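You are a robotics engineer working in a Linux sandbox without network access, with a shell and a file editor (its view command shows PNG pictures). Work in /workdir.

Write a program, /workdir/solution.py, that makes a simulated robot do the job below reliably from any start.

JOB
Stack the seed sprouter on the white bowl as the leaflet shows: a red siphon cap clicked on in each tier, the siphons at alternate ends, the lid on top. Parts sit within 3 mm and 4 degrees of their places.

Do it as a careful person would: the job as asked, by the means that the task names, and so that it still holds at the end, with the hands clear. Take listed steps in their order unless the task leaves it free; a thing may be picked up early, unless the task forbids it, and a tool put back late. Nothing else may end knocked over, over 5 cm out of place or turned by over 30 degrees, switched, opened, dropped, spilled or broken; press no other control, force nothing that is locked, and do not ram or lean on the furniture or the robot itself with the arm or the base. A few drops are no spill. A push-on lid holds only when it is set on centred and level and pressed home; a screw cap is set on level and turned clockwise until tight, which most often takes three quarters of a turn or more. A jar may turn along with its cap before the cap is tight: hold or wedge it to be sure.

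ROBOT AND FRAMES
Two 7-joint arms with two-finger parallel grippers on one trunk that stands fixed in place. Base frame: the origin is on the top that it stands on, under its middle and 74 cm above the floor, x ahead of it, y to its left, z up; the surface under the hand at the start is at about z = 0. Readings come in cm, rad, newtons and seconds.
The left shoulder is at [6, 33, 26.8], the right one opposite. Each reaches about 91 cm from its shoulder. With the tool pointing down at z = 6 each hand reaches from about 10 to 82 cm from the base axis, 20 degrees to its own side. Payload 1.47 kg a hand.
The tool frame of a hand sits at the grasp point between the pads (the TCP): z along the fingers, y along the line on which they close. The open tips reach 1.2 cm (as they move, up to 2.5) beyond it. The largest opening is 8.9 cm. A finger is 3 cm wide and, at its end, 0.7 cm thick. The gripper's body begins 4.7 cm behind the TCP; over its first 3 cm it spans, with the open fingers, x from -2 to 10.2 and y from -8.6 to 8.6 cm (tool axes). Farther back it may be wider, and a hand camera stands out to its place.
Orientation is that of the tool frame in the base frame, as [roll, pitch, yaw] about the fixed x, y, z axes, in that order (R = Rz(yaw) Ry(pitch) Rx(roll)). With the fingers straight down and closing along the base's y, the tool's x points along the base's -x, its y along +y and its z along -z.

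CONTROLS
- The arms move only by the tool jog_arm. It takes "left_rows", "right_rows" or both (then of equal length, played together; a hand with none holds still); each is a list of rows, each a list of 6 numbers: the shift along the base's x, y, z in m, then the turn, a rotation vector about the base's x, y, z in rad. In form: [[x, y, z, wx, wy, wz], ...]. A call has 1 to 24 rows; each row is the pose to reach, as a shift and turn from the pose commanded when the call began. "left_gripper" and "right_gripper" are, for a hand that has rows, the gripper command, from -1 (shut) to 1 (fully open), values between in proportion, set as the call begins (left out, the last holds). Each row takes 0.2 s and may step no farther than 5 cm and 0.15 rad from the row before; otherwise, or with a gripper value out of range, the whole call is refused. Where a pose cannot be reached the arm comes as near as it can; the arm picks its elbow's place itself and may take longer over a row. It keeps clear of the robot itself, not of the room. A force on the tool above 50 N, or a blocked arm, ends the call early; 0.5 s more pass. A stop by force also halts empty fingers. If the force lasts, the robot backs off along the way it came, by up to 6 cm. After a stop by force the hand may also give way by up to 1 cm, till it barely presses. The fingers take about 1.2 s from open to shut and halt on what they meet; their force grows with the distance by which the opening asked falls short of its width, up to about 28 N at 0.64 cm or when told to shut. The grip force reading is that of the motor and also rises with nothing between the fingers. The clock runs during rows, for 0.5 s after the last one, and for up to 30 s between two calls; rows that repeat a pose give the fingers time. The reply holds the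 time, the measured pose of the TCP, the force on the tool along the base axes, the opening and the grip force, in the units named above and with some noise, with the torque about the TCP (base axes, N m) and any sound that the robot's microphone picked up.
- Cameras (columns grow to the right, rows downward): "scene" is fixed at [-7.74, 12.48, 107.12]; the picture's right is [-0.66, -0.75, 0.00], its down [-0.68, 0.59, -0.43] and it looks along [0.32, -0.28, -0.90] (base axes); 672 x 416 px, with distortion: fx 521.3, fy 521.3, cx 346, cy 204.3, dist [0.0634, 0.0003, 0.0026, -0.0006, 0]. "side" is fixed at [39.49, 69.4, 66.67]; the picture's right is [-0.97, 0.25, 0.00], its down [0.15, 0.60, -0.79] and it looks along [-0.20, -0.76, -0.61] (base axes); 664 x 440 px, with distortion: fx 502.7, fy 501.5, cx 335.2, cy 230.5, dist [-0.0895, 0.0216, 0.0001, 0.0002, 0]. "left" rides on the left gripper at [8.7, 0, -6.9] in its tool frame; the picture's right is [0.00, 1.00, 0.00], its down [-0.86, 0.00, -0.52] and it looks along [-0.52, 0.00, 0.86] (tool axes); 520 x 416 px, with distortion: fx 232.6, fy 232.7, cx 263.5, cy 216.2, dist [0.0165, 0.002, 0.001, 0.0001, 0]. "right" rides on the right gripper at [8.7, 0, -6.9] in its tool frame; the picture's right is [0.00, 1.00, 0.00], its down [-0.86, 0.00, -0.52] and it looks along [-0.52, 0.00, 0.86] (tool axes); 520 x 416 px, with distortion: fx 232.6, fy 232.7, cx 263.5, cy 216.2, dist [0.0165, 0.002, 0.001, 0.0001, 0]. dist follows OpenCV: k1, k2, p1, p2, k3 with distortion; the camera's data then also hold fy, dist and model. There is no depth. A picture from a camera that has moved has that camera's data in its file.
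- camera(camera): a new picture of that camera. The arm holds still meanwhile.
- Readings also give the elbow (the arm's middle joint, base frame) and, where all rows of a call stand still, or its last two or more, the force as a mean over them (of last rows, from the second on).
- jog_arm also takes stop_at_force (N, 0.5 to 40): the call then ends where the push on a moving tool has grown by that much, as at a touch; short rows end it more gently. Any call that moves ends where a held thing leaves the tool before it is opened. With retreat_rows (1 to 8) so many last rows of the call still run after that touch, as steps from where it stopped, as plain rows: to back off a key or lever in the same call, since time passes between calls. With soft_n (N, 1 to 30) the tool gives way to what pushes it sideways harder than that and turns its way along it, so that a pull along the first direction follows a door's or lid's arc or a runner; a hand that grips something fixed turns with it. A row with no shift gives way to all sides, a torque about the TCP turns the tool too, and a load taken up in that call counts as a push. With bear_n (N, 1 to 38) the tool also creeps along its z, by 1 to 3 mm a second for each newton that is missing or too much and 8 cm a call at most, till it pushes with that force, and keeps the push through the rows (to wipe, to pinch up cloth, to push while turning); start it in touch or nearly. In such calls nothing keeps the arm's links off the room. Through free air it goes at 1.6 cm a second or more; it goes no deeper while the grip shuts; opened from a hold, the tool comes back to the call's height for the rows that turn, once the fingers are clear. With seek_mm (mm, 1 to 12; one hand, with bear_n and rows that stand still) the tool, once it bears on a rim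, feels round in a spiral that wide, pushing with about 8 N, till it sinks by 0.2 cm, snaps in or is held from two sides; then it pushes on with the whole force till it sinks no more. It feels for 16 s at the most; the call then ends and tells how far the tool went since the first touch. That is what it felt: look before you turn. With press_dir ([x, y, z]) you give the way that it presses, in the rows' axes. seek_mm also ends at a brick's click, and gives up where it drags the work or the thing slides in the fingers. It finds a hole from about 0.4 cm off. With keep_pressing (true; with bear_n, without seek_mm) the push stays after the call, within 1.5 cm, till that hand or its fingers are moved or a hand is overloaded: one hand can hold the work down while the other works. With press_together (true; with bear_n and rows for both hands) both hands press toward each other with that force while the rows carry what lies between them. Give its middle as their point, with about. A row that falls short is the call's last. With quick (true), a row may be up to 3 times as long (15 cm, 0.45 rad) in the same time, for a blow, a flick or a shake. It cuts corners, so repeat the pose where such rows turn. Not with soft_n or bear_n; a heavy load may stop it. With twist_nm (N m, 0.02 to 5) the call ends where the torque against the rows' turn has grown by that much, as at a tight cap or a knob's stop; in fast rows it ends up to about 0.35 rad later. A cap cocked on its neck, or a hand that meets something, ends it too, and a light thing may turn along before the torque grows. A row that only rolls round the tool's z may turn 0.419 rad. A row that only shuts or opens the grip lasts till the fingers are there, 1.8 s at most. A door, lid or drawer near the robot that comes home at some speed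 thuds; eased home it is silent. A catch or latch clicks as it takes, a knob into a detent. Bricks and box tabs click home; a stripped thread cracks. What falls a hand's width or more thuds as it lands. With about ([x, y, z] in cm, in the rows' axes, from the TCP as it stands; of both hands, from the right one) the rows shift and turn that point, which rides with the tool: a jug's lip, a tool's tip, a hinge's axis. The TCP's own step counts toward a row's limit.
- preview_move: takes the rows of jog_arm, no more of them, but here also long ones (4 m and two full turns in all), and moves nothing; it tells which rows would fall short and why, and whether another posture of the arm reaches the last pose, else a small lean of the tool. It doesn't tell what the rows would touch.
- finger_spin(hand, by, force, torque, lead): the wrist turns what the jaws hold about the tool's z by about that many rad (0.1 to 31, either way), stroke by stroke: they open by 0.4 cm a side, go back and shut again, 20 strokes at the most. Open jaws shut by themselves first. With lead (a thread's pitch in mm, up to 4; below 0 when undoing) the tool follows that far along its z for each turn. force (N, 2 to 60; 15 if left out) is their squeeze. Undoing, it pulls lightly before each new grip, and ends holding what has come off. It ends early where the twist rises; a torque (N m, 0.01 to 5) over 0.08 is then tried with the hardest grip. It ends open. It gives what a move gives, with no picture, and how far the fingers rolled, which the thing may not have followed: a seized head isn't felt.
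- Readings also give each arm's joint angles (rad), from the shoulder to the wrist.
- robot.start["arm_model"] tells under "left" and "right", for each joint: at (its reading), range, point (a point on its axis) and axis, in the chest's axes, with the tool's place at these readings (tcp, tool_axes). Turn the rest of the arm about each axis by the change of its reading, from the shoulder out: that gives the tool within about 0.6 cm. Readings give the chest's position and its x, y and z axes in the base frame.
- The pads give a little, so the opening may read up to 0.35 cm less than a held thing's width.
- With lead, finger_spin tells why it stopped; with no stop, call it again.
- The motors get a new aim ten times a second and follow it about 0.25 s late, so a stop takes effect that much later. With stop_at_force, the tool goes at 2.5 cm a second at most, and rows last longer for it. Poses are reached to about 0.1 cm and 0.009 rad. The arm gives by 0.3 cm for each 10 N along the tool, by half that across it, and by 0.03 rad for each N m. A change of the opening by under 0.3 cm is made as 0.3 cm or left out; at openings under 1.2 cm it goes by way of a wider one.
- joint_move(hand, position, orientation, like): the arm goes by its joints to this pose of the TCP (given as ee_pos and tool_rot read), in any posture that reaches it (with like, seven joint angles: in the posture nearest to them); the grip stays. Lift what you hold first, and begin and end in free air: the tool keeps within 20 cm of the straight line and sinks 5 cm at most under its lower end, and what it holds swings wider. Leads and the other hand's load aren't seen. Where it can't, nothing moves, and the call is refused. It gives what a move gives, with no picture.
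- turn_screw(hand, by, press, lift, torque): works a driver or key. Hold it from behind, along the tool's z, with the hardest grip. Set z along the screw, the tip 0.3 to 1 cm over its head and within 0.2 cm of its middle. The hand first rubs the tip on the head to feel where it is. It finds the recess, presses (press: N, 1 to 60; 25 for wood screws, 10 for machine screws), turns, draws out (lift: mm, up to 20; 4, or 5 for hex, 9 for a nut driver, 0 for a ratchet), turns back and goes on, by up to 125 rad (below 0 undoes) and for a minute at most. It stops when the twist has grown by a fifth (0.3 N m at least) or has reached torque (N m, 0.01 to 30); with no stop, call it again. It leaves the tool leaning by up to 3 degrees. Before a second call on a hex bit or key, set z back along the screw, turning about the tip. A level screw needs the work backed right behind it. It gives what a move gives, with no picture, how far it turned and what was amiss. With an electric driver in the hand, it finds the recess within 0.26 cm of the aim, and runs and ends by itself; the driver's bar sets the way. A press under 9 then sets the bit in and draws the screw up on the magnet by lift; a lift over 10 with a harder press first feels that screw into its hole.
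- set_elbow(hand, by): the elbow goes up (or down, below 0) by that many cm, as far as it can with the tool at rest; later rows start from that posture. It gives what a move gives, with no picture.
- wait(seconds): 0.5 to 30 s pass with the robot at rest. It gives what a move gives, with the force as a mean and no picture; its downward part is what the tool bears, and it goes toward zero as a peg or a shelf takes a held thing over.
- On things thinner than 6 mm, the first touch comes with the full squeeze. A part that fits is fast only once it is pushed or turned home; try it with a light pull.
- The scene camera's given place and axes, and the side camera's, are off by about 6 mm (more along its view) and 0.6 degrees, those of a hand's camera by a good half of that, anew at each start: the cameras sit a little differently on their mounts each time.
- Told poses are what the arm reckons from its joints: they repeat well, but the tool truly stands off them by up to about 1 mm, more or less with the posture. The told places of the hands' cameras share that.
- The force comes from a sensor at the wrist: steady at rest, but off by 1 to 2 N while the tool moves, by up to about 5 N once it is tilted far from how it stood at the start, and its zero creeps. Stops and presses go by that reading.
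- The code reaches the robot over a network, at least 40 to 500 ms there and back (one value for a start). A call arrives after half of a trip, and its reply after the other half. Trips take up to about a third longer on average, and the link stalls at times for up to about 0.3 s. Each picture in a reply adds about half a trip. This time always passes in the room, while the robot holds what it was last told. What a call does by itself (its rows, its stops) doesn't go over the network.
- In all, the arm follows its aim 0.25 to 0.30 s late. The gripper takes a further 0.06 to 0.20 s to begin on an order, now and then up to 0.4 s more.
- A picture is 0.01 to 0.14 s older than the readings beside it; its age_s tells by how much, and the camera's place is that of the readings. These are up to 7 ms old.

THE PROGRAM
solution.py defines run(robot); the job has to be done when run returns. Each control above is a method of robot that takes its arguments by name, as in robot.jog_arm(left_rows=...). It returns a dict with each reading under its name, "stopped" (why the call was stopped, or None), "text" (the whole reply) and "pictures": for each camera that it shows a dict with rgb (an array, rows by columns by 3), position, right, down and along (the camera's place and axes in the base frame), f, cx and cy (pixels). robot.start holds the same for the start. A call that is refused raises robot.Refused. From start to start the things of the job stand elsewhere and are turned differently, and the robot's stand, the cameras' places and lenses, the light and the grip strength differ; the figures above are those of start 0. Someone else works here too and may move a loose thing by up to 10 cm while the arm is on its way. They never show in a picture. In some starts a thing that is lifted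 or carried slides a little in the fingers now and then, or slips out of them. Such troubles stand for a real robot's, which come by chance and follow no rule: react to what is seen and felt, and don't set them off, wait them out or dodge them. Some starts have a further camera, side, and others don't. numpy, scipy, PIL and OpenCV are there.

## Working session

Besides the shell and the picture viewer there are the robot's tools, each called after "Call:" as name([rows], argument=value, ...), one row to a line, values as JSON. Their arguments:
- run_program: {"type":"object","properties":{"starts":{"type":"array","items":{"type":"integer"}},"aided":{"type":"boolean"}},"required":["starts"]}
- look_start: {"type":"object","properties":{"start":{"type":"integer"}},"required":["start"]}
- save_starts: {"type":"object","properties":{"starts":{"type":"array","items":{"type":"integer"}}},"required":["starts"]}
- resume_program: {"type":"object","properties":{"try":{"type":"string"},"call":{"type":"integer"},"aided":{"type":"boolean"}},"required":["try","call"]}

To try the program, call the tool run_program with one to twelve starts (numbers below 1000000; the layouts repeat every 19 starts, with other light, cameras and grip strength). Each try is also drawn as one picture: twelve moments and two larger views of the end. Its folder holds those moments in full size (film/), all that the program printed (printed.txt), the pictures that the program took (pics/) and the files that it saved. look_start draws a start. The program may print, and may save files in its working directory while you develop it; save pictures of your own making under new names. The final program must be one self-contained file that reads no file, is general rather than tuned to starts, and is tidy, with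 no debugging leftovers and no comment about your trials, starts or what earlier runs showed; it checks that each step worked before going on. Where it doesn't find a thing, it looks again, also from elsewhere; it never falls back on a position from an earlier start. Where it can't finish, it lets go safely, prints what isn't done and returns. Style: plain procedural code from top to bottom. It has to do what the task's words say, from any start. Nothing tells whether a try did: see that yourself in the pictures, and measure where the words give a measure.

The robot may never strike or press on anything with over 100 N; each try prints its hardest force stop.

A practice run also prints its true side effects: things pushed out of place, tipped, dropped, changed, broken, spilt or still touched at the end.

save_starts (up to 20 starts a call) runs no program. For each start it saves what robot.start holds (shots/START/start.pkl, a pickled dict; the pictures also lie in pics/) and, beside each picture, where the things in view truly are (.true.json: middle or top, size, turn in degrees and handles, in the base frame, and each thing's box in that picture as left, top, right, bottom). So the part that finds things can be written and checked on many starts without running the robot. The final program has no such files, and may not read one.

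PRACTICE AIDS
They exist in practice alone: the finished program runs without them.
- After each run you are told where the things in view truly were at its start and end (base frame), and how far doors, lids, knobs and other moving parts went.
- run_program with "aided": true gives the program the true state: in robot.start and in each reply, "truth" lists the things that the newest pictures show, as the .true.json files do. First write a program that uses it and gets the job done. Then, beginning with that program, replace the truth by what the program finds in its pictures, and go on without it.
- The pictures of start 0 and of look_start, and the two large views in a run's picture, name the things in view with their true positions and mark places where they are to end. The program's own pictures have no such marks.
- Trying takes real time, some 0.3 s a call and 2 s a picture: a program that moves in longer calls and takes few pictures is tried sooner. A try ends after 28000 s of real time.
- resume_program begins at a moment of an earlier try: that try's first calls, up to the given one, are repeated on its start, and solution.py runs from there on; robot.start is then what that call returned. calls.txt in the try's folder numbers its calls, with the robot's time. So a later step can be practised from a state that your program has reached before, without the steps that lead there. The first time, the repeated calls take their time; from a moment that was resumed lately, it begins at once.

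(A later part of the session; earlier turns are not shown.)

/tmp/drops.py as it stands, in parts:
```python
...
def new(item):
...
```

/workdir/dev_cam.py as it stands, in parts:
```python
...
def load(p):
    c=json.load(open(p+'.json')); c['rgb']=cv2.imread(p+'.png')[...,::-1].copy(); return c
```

View /workdir/runs/059_start5091/film.png

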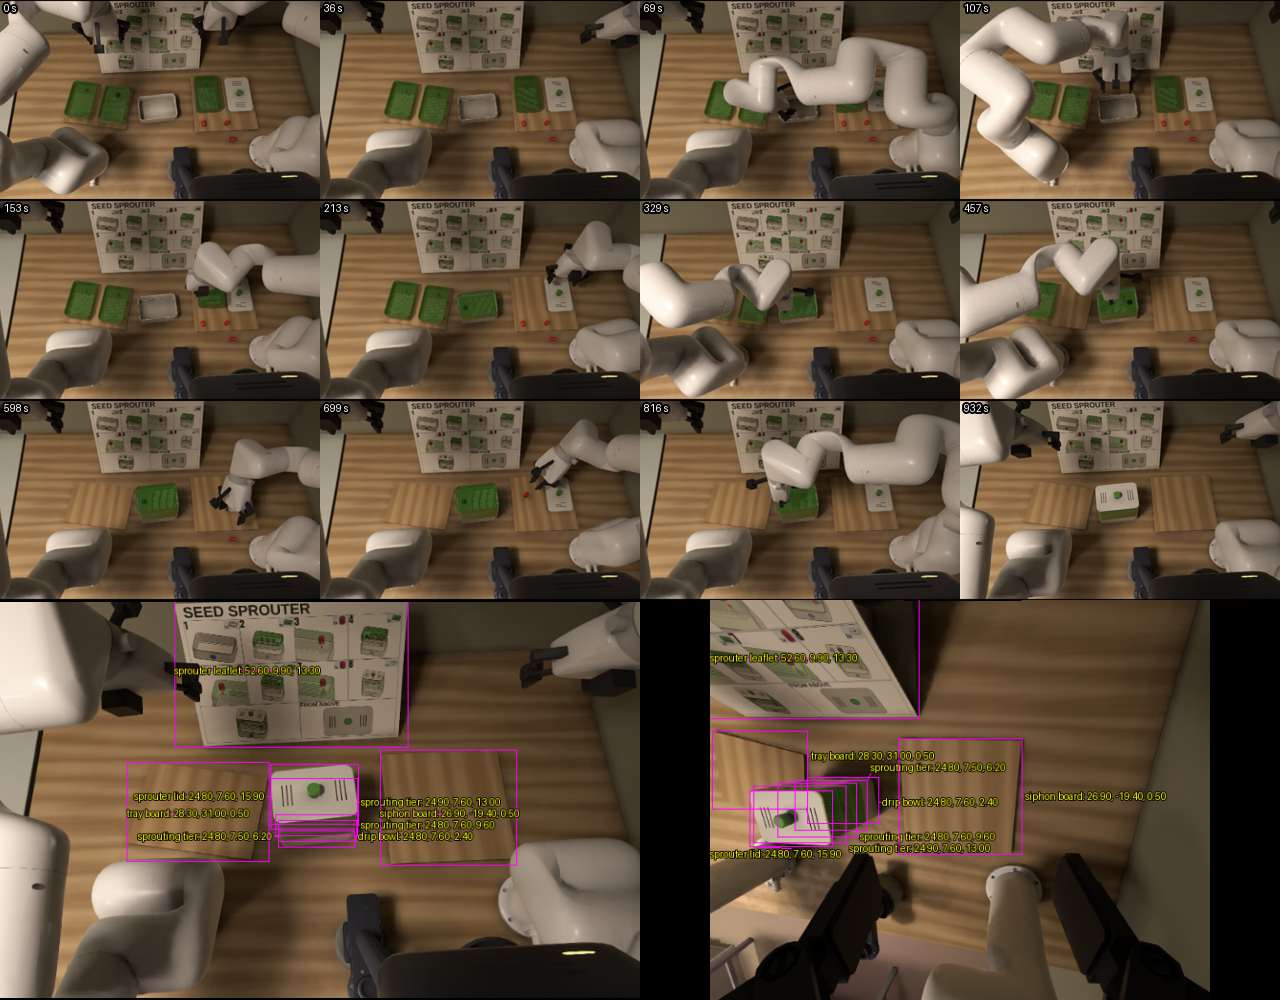

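View /workdir/runs/059_start5087/film.png

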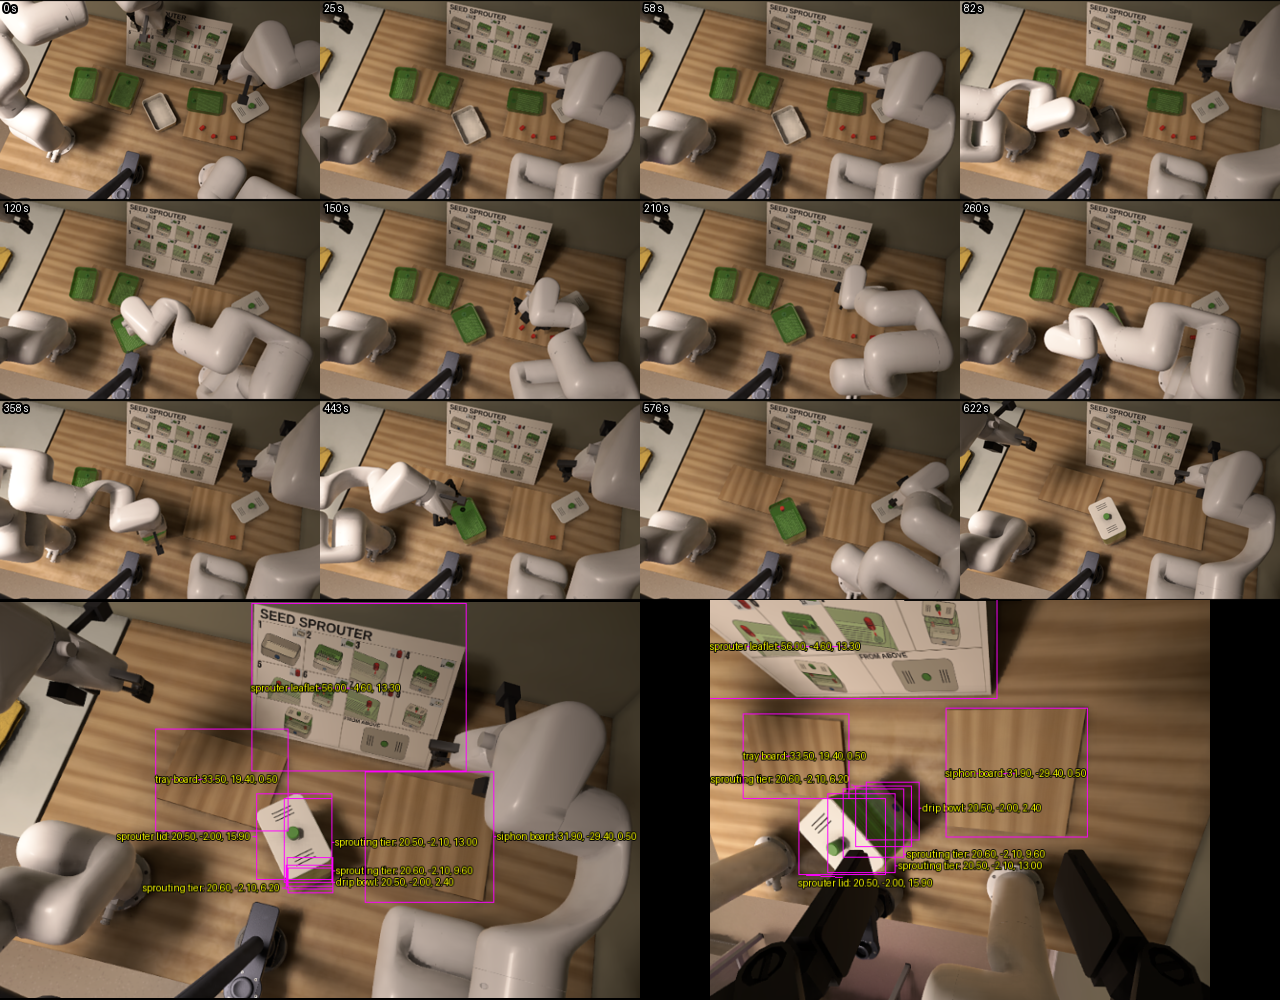

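```bash
cd /workdir && ls runs/059_start5091/pics/*.png | tail -24; grep -n camera runs/059_start5091/calls.txt | tail -16
```

```text
runs/059_start5091/pics/436_right.png
runs/059_start5091/pics/446_right.png
runs/059_start5091/pics/449_right.png
runs/059_start5091/pics/459_right.png
runs/059_start5091/pics/486_right.png
runs/059_start5091/pics/490_right.png
runs/059_start5091/pics/499_right.png
runs/059_start5091/pics/523_right.png
runs/059_start5091/pics/526_right.png
runs/059_start5091/pics/529_right.png
runs/059_start5091/pics/534_right.png
runs/059_start5091/pics/541_right.png
runs/059_start5091/pics/562_right.png
runs/059_start5091/pics/566_right.png
runs/059_start5091/pics/571_right.png
runs/059_start5091/pics/583_right.png
runs/059_start5091/pics/589_right.png
runs/059_start5091/pics/603_right.png
runs/059_start5091/pics/623_right.png
runs/059_start5091/pics/635_right.png
runs/059_start5091/pics/641_right.png
runs/059_start5091/pics/656_right.png
runs/059_start5091/pics/662_right.png
runs/059_start5091/pics/677_right.png
474:474 706.9 s camera
477:477 711.4 s camera
482:482 719.7 s camera
489:489 732.6 s camera
509:509 768.8 s camera
513:513 773.3 s camera
517:517 778.3 s camera
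529:529 797.5 s camera
535:535 804.3 s camera
548:548 822.0 s camera
568:568 850.9 s camera
579:579 864.4 s camera
585:585 872.2 s camera
600:600 894.9 s camera
606:606 902.0 s camera
620:620 920.1 s camera
```

```bash
cd /workdir && python - <<'E'
from PIL import Image, ImageDraw
n=[562,566,571,583,589,603,623,641,656]
W=Image.new("RGB",(520*3,416*3))
for i,k in enumerate(n):
    im=Image.open(f"runs/059_start5091/pics/{k}_right.png").convert("RGB")
    ImageDraw.Draw(im).text((5,5),str(k),fill="yellow")
    W.paste(im,(520*(i%3),416*(i//3)))
W.save("/tmp/s5091.png")
E
```

```text
(no output)
```

View /tmp/s5091.png

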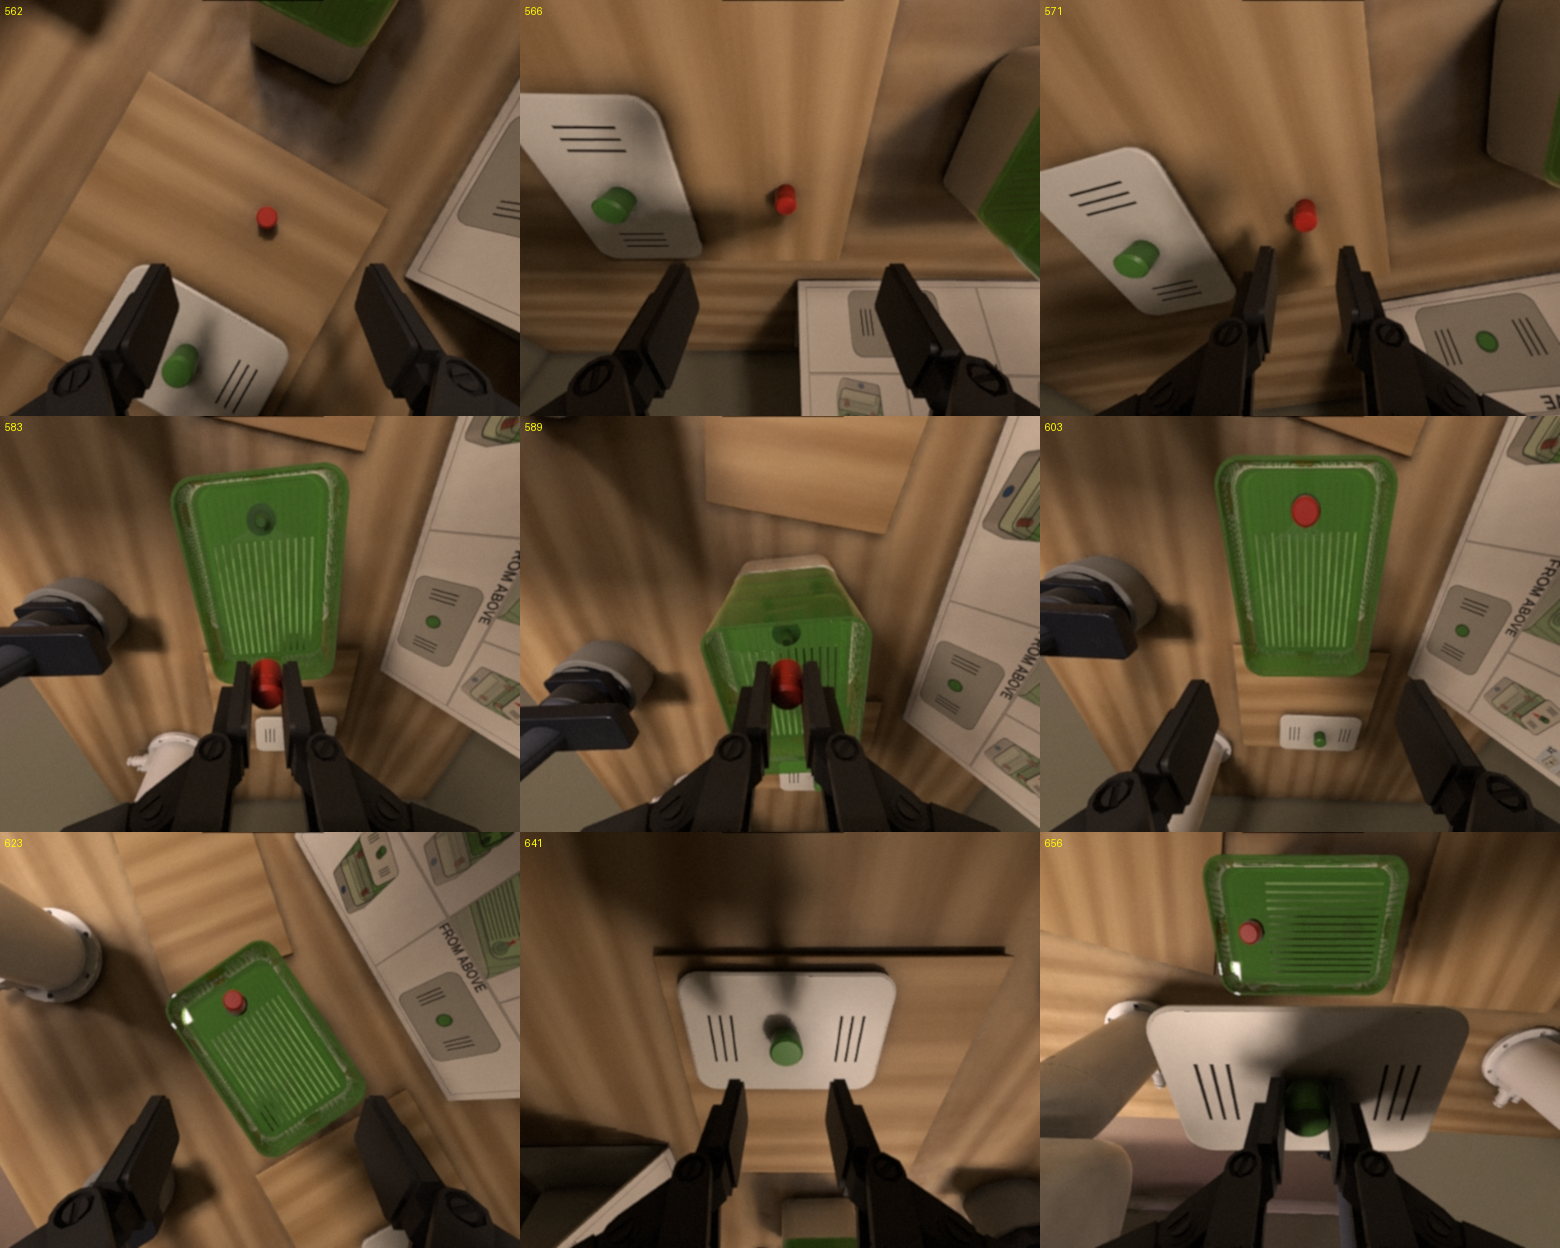

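```bash
cd /workdir && cat > /tmp/sheet.py <<'E'
import sys, glob, os
from PIL import Image, ImageDraw
d=sys.argv[1]
fs=sorted(f for f in glob.glob(f"runs/{d}/pics/*.png") if f.endswith(("left.png","right.png")))
w,h,c=156,125,11
r=(len(fs)+c-1)//c
W=Image.new("RGB",(w*c,h*r))
for i,f in enumerate(fs):
    im=Image.open(f).convert("RGB").resize((w,h),Image.LANCZOS)
    ImageDraw.Draw(im).text((2,2),os.path.basename(f)[:5],fill="yellow")
    W.paste(im,(w*(i%c),h*(i//c)))
W.save(f"/tmp/sheet_{d}.png"); print(d,len(fs),W.size)
E
for s in 5084 5088 5092 5094; do python /tmp/sheet.py 059_start$s; done
```

```text
059_start5084 77 (1716, 875)
059_start5088 104 (1716, 1250)
059_start5092 100 (1716, 1250)
059_start5094 103 (1716, 1250)
```

View /tmp/sheet_059_start5084.png

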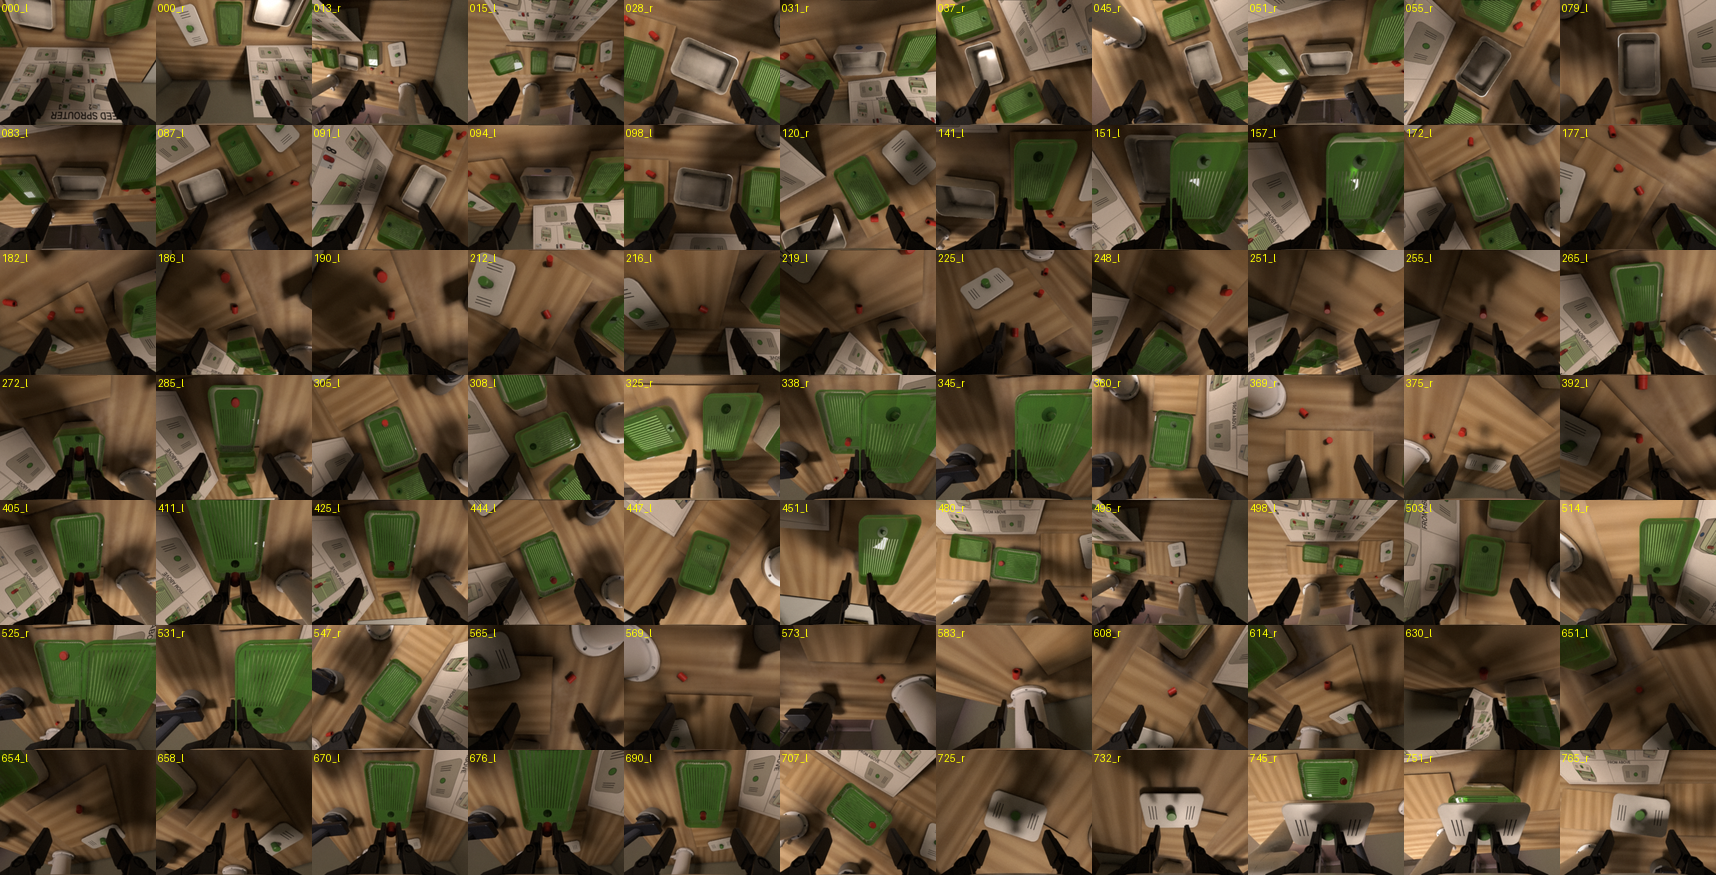

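View /tmp/sheet_059_start5088.png

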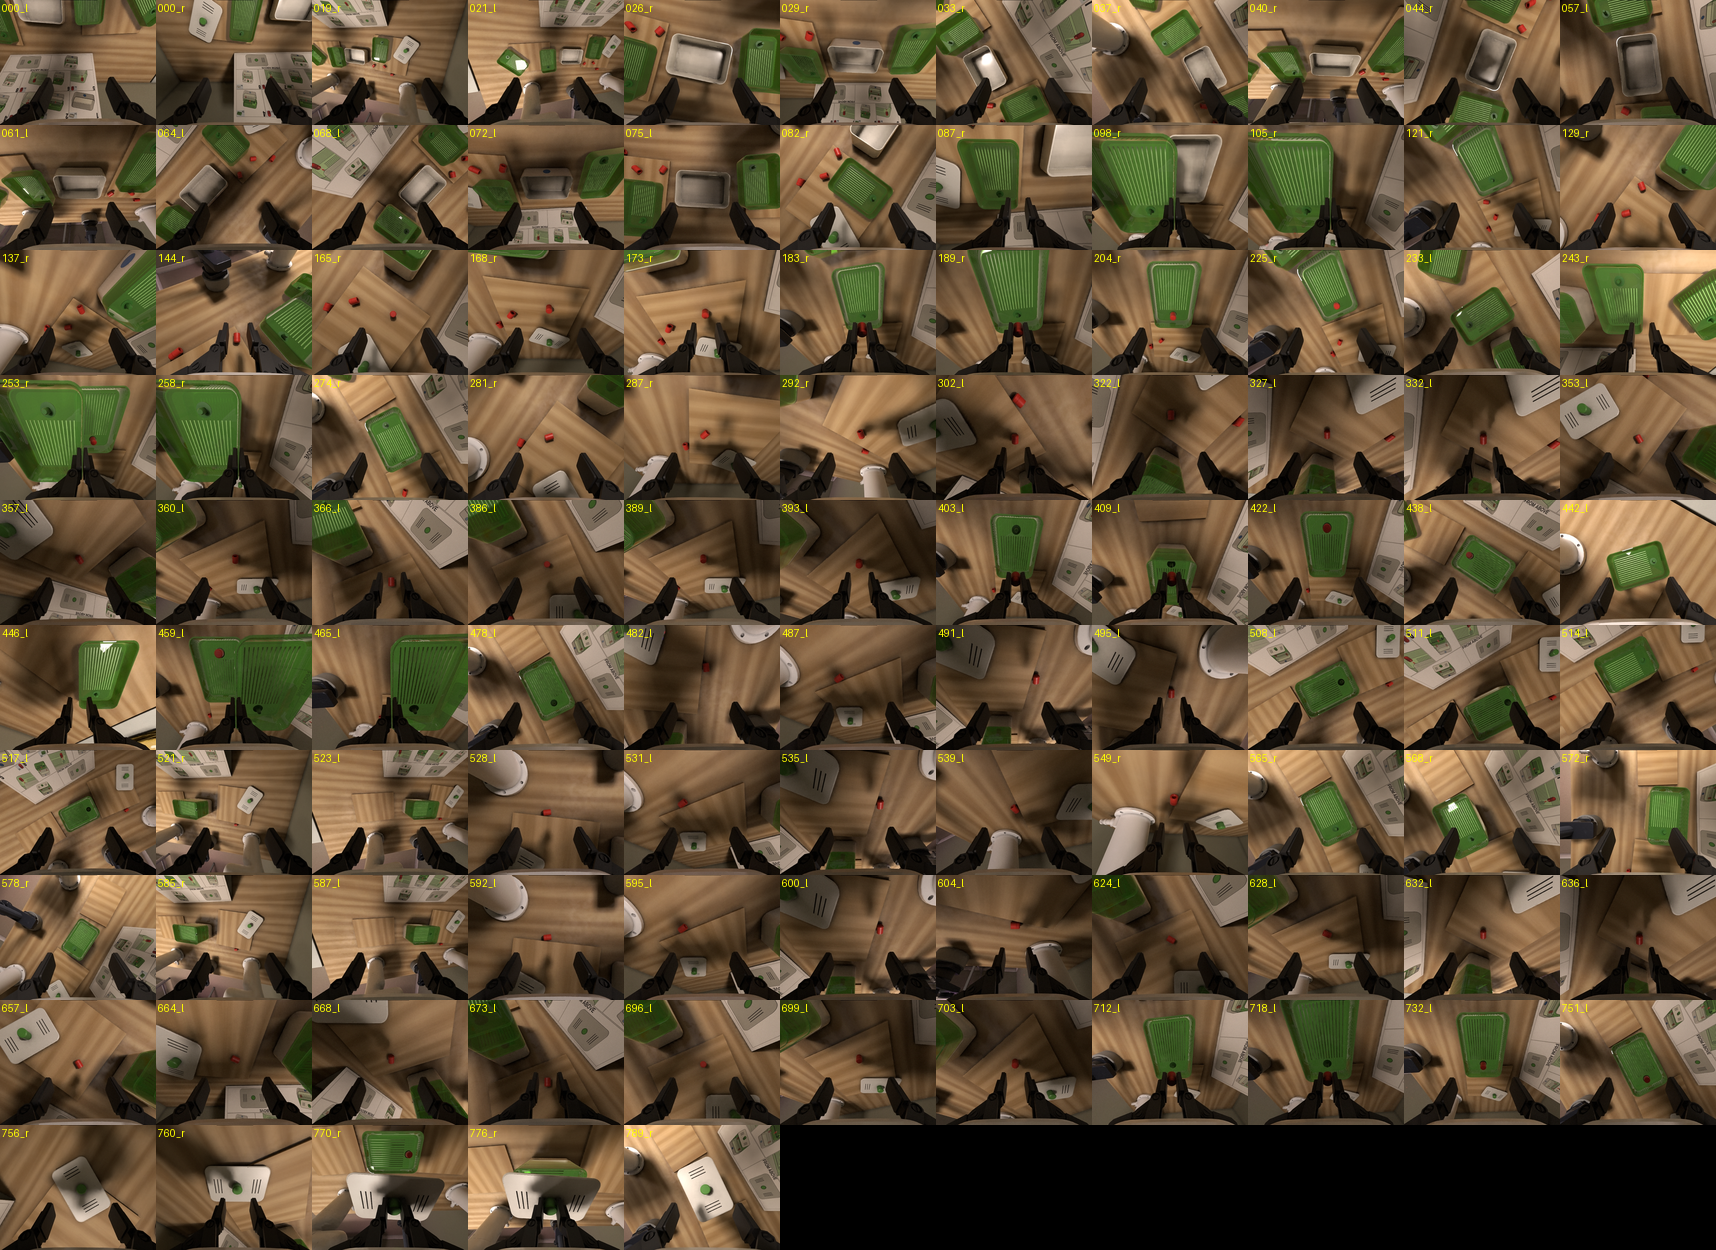

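View /tmp/sheet_059_start5092.png

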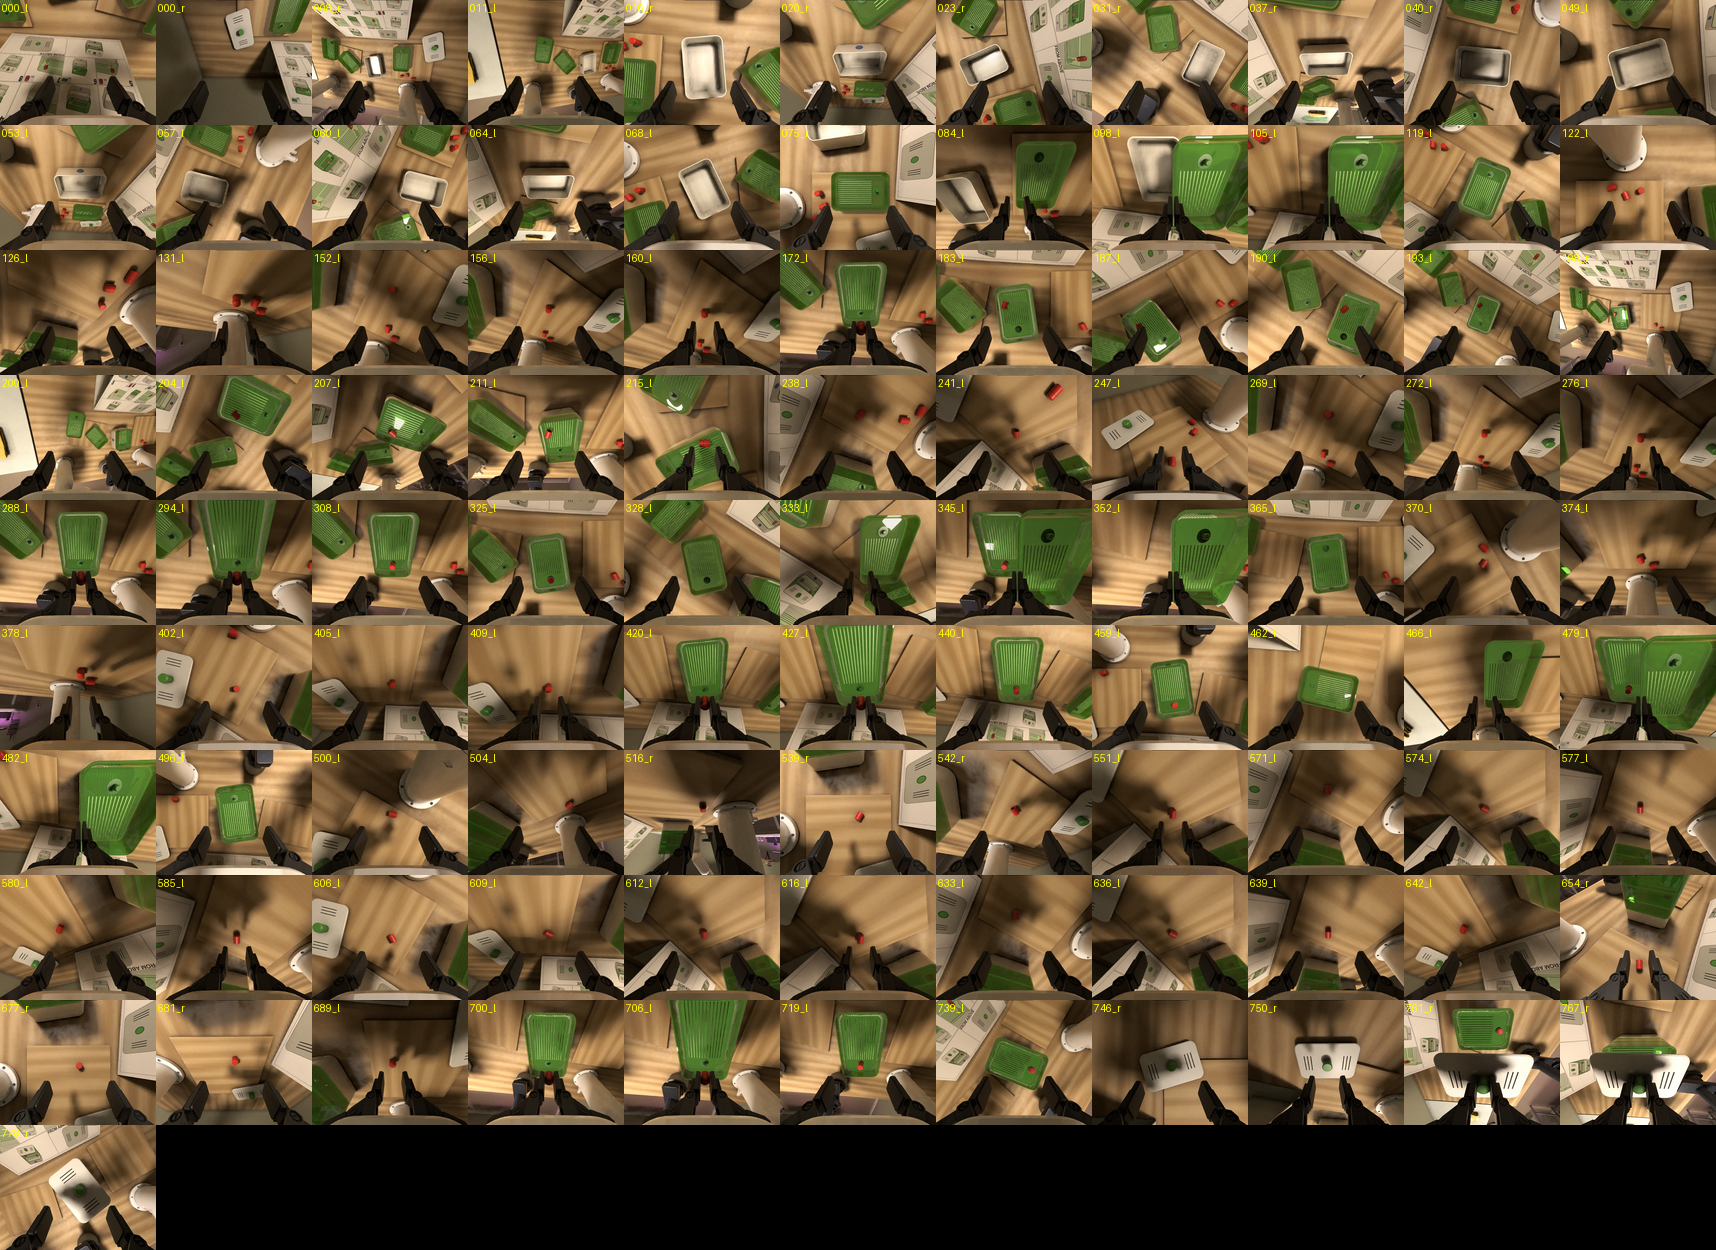

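View /tmp/sheet_059_start5094.png

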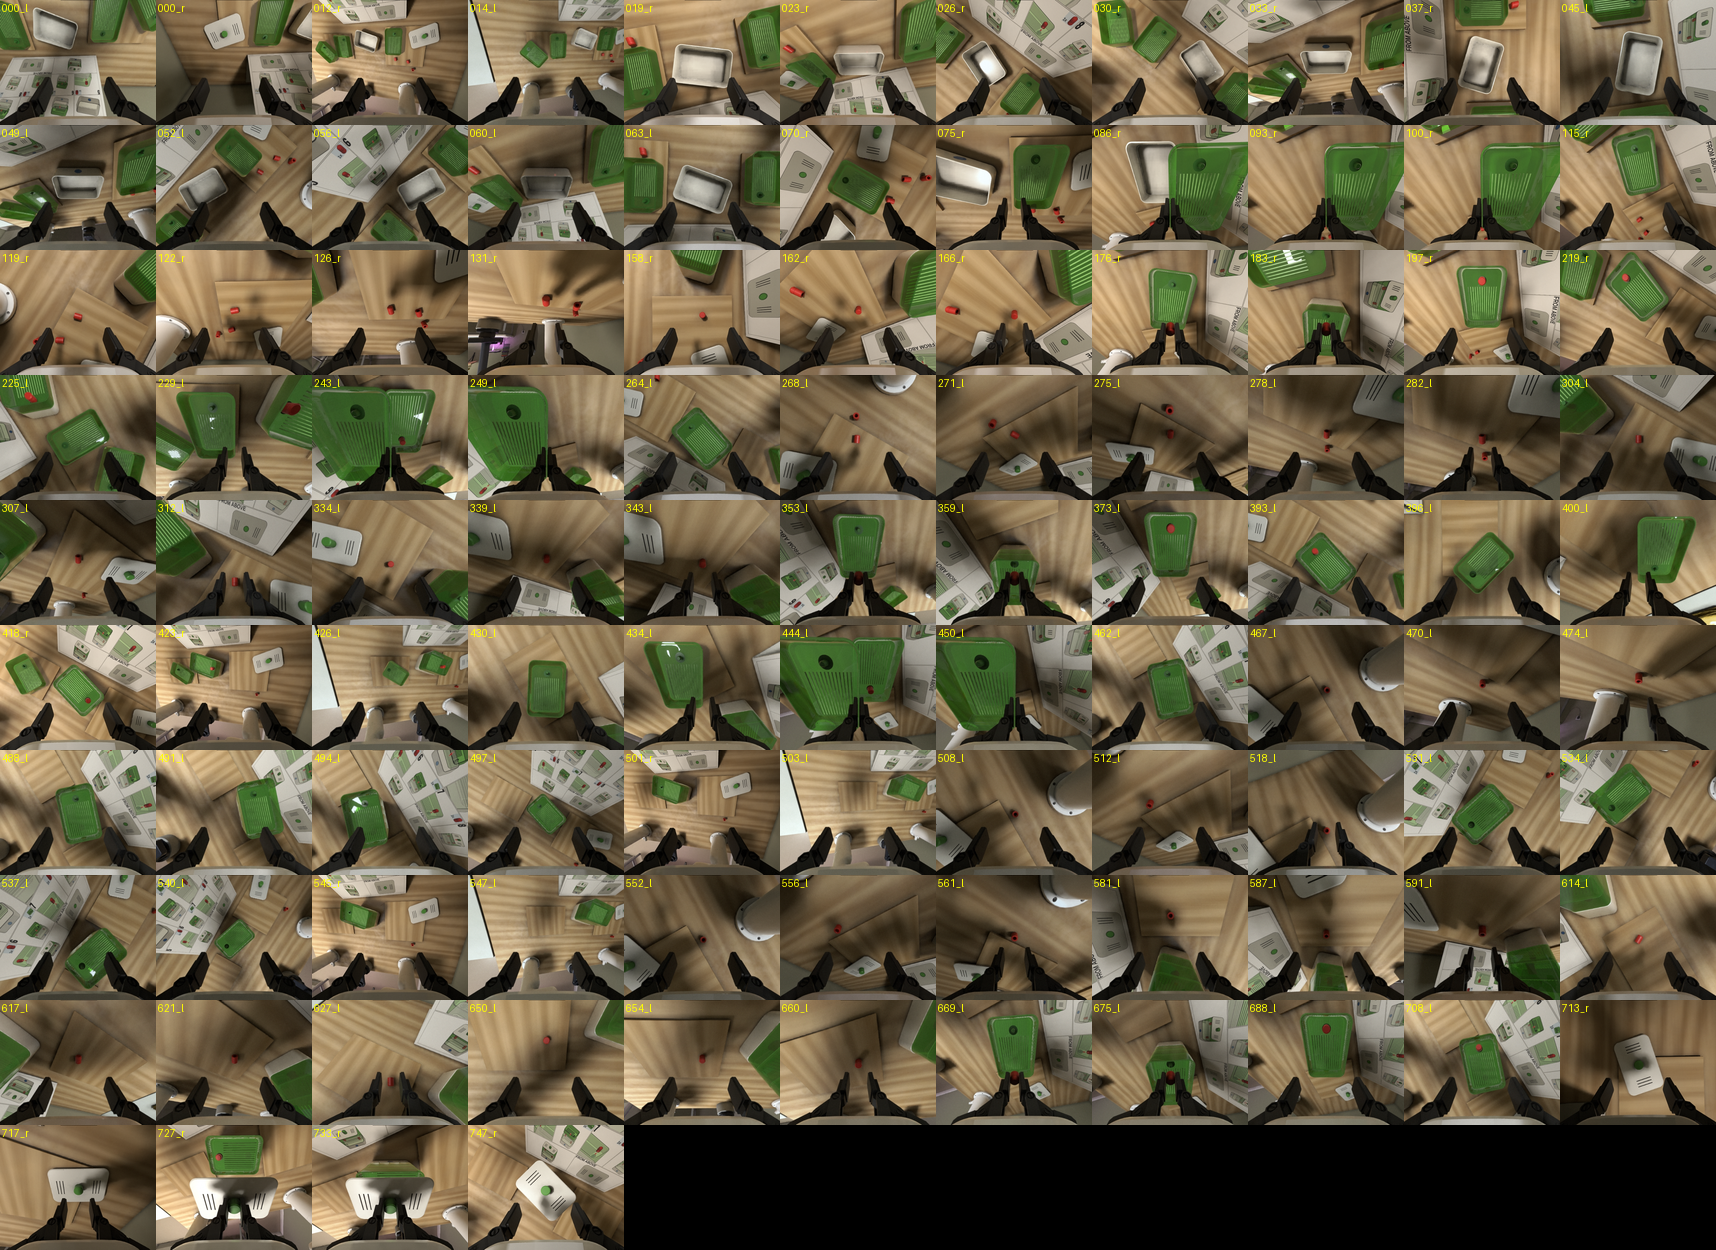

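```bash
cd /workdir && for d in runs/059_start*; do echo "$d surveys: $(ls $d/pics/*scene.png | wc -l) hand pics: $(ls $d/pics/*left.png $d/pics/*right.png | wc -l)  $(ls $d/pics/*scene.png | xargs -n1 basename | cut -c1-3 | tr '\n' ' ')"; done; cmp solution.py runs/059_start5095/solution.py && echo identical; grep -n "#" solution.py | sed -n 30,200p | cut -c1-170; sed -n '/^def run(/,$p' solution.py
```

```text
runs/059_start5084 surveys: 1 hand pics: 77  000 
runs/059_start5085 surveys: 1 hand pics: 64  000 
runs/059_start5086 surveys: 1 hand pics: 70  000 
runs/059_start5087 surveys: 1 hand pics: 67  000 
runs/059_start5088 surveys: 1 hand pics: 104  000 
runs/059_start5089 surveys: 1 hand pics: 81  000 
runs/059_start5090 surveys: 1 hand pics: 73  000 
runs/059_start5091 surveys: 1 hand pics: 72  000 
runs/059_start5092 surveys: 1 hand pics: 100  000 
runs/059_start5093 surveys: 1 hand pics: 68  000 
runs/059_start5094 surveys: 1 hand pics: 103  000 
runs/059_start5095 surveys: 1 hand pics: 76  000 
identical
748:# ---------------------------------------------------------------- fitting outlines
820:    change = np.zeros(7)        # the seventh is how far blur and shade shift all edges outward
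870:# ---------------------------------------------------------------- finding things
1050:# ---------------------------------------------------------------- looking about
1180:    # A tier that leans on the stack shows poorly from above.
1209:                # Next to the robot's post the camera has to keep ahead of the bowl.
1288:    tier["p"] = np.r_[rough[:2], 2 * HALF_LENGTH]       # till it is measured, it may reach this high
1372:# ---------------------------------------------------------------- taking and putting down
1397:    # The hand comes straight down, but aslant next to an arm's foot, and along its fingers into a tier that leans.
1593:# ---------------------------------------------------------------- tiers and lid
1736:# ---------------------------------------------------------------- caps
1796:            # A cap that lies against something is taken by the edge of the pads.
1803:    # Next to a board's edge the finger tips have to stay above the board.
1918:        # A cap that has only brushed the spigot slides on at the next push.
2020:# ---------------------------------------------------------------- the job
2125:        # the cameras: the wood's colour in each, and how each sits off its told place
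2127:        # the things; astray is one that lies unseated on the stack
2129:        # the bowl as it first stood, and the places where tiers and lid have stood
2131:        # the stack: tiers on it, caps clicked home, a cap on the top spigot, its axis, the side of its blue dot
2133:        # grips and postures that did not work
2135:    # Till the walls are seen, the arms go no farther out than they stand at the start.
def run(robot):
    state.update(
        robot=robot, read=dict(robot.start), heard="", load={hand: None for hand in HANDS}, taken=None,
        # the cameras: the wood's colour in each, and how each sits off its told place
        wood={}, mount={hand: np.zeros(6) for hand in HANDS},
        # the things; astray is one that lies unseated on the stack
        bowl=None, leaflet=None, lid=None, tiers=[], caps=[], astray=None,
        # the bowl as it first stood, and the places where tiers and lid have stood
        first=None, places=[],
        # the stack: tiers on it, caps clicked home, a cap on the top spigot, its axis, the side of its blue dot
        level=0, clicked=0, capped=False, plumb=None, dot=0.0,
        # grips and postures that did not work
        failed=[], unreached={hand: [] for hand in HANDS})
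    # Till the walls are seen, the arms go no farther out than they stand at the start.
    centres, radii = robot_balls("right", joints("right"), WIDE)[:2]
    state.update(front=62.0, side=min(-47.0, (centres[0, :, 1] - radii).min() - 0.5))
    steps = [("finding the parts", get_ready, None, 6)]
    for number in (1, 2, 3):
        steps += [(f"tier {number}", stack_tier, "tier", 10), (f"the cap of tier {number}", fit_siphon, "cap", 12)]
    steps.append(("the lid", close_lid, "lid", 8))
    while steps and persist(*steps[0][1:]):
        steps.pop(0)
    for hand in sorted(HANDS, key=busy_penalty):
        succeeds(withdraw, hand)
    print("Not done: " + ", ".join(step[0] for step in steps) + "." if steps else "The sprouter is stacked.")
```

```bash
cd /workdir && python - <<'E'
import glob, json, os
import numpy as np
for d in sorted(glob.glob("runs/059_start*")):
    out=[]
    for f in sorted(glob.glob(d+"/pics/*_right.json")):
        j=json.load(open(f))
        p=np.array(j["position"],float)
        out.append((os.path.basename(f)[:3],p))
    ref=out[1][1]
    print(d[-4:], "overview pictures at", [n for n,p in out[1:] if np.linalg.norm(p-ref)<0.03*np.linalg.norm(ref)])
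E
for s in 5089 5095; do python /tmp/sheet.py 059_start$s; done
```

```text
5084 overview pictures at ['013', '495']
5085 overview pictures at ['014']
5086 overview pictures at ['015']
5087 overview pictures at ['009', '022']
5088 overview pictures at ['019', '521', '585']
5089 overview pictures at ['013', '104']
5090 overview pictures at ['012']
5091 overview pictures at ['027']
5092 overview pictures at ['008', '198']
5093 overview pictures at ['017']
5094 overview pictures at ['012', '423', '501', '545']
5095 overview pictures at ['013', '539']
059_start5089 81 (1716, 1000)
059_start5095 76 (1716, 875)
```

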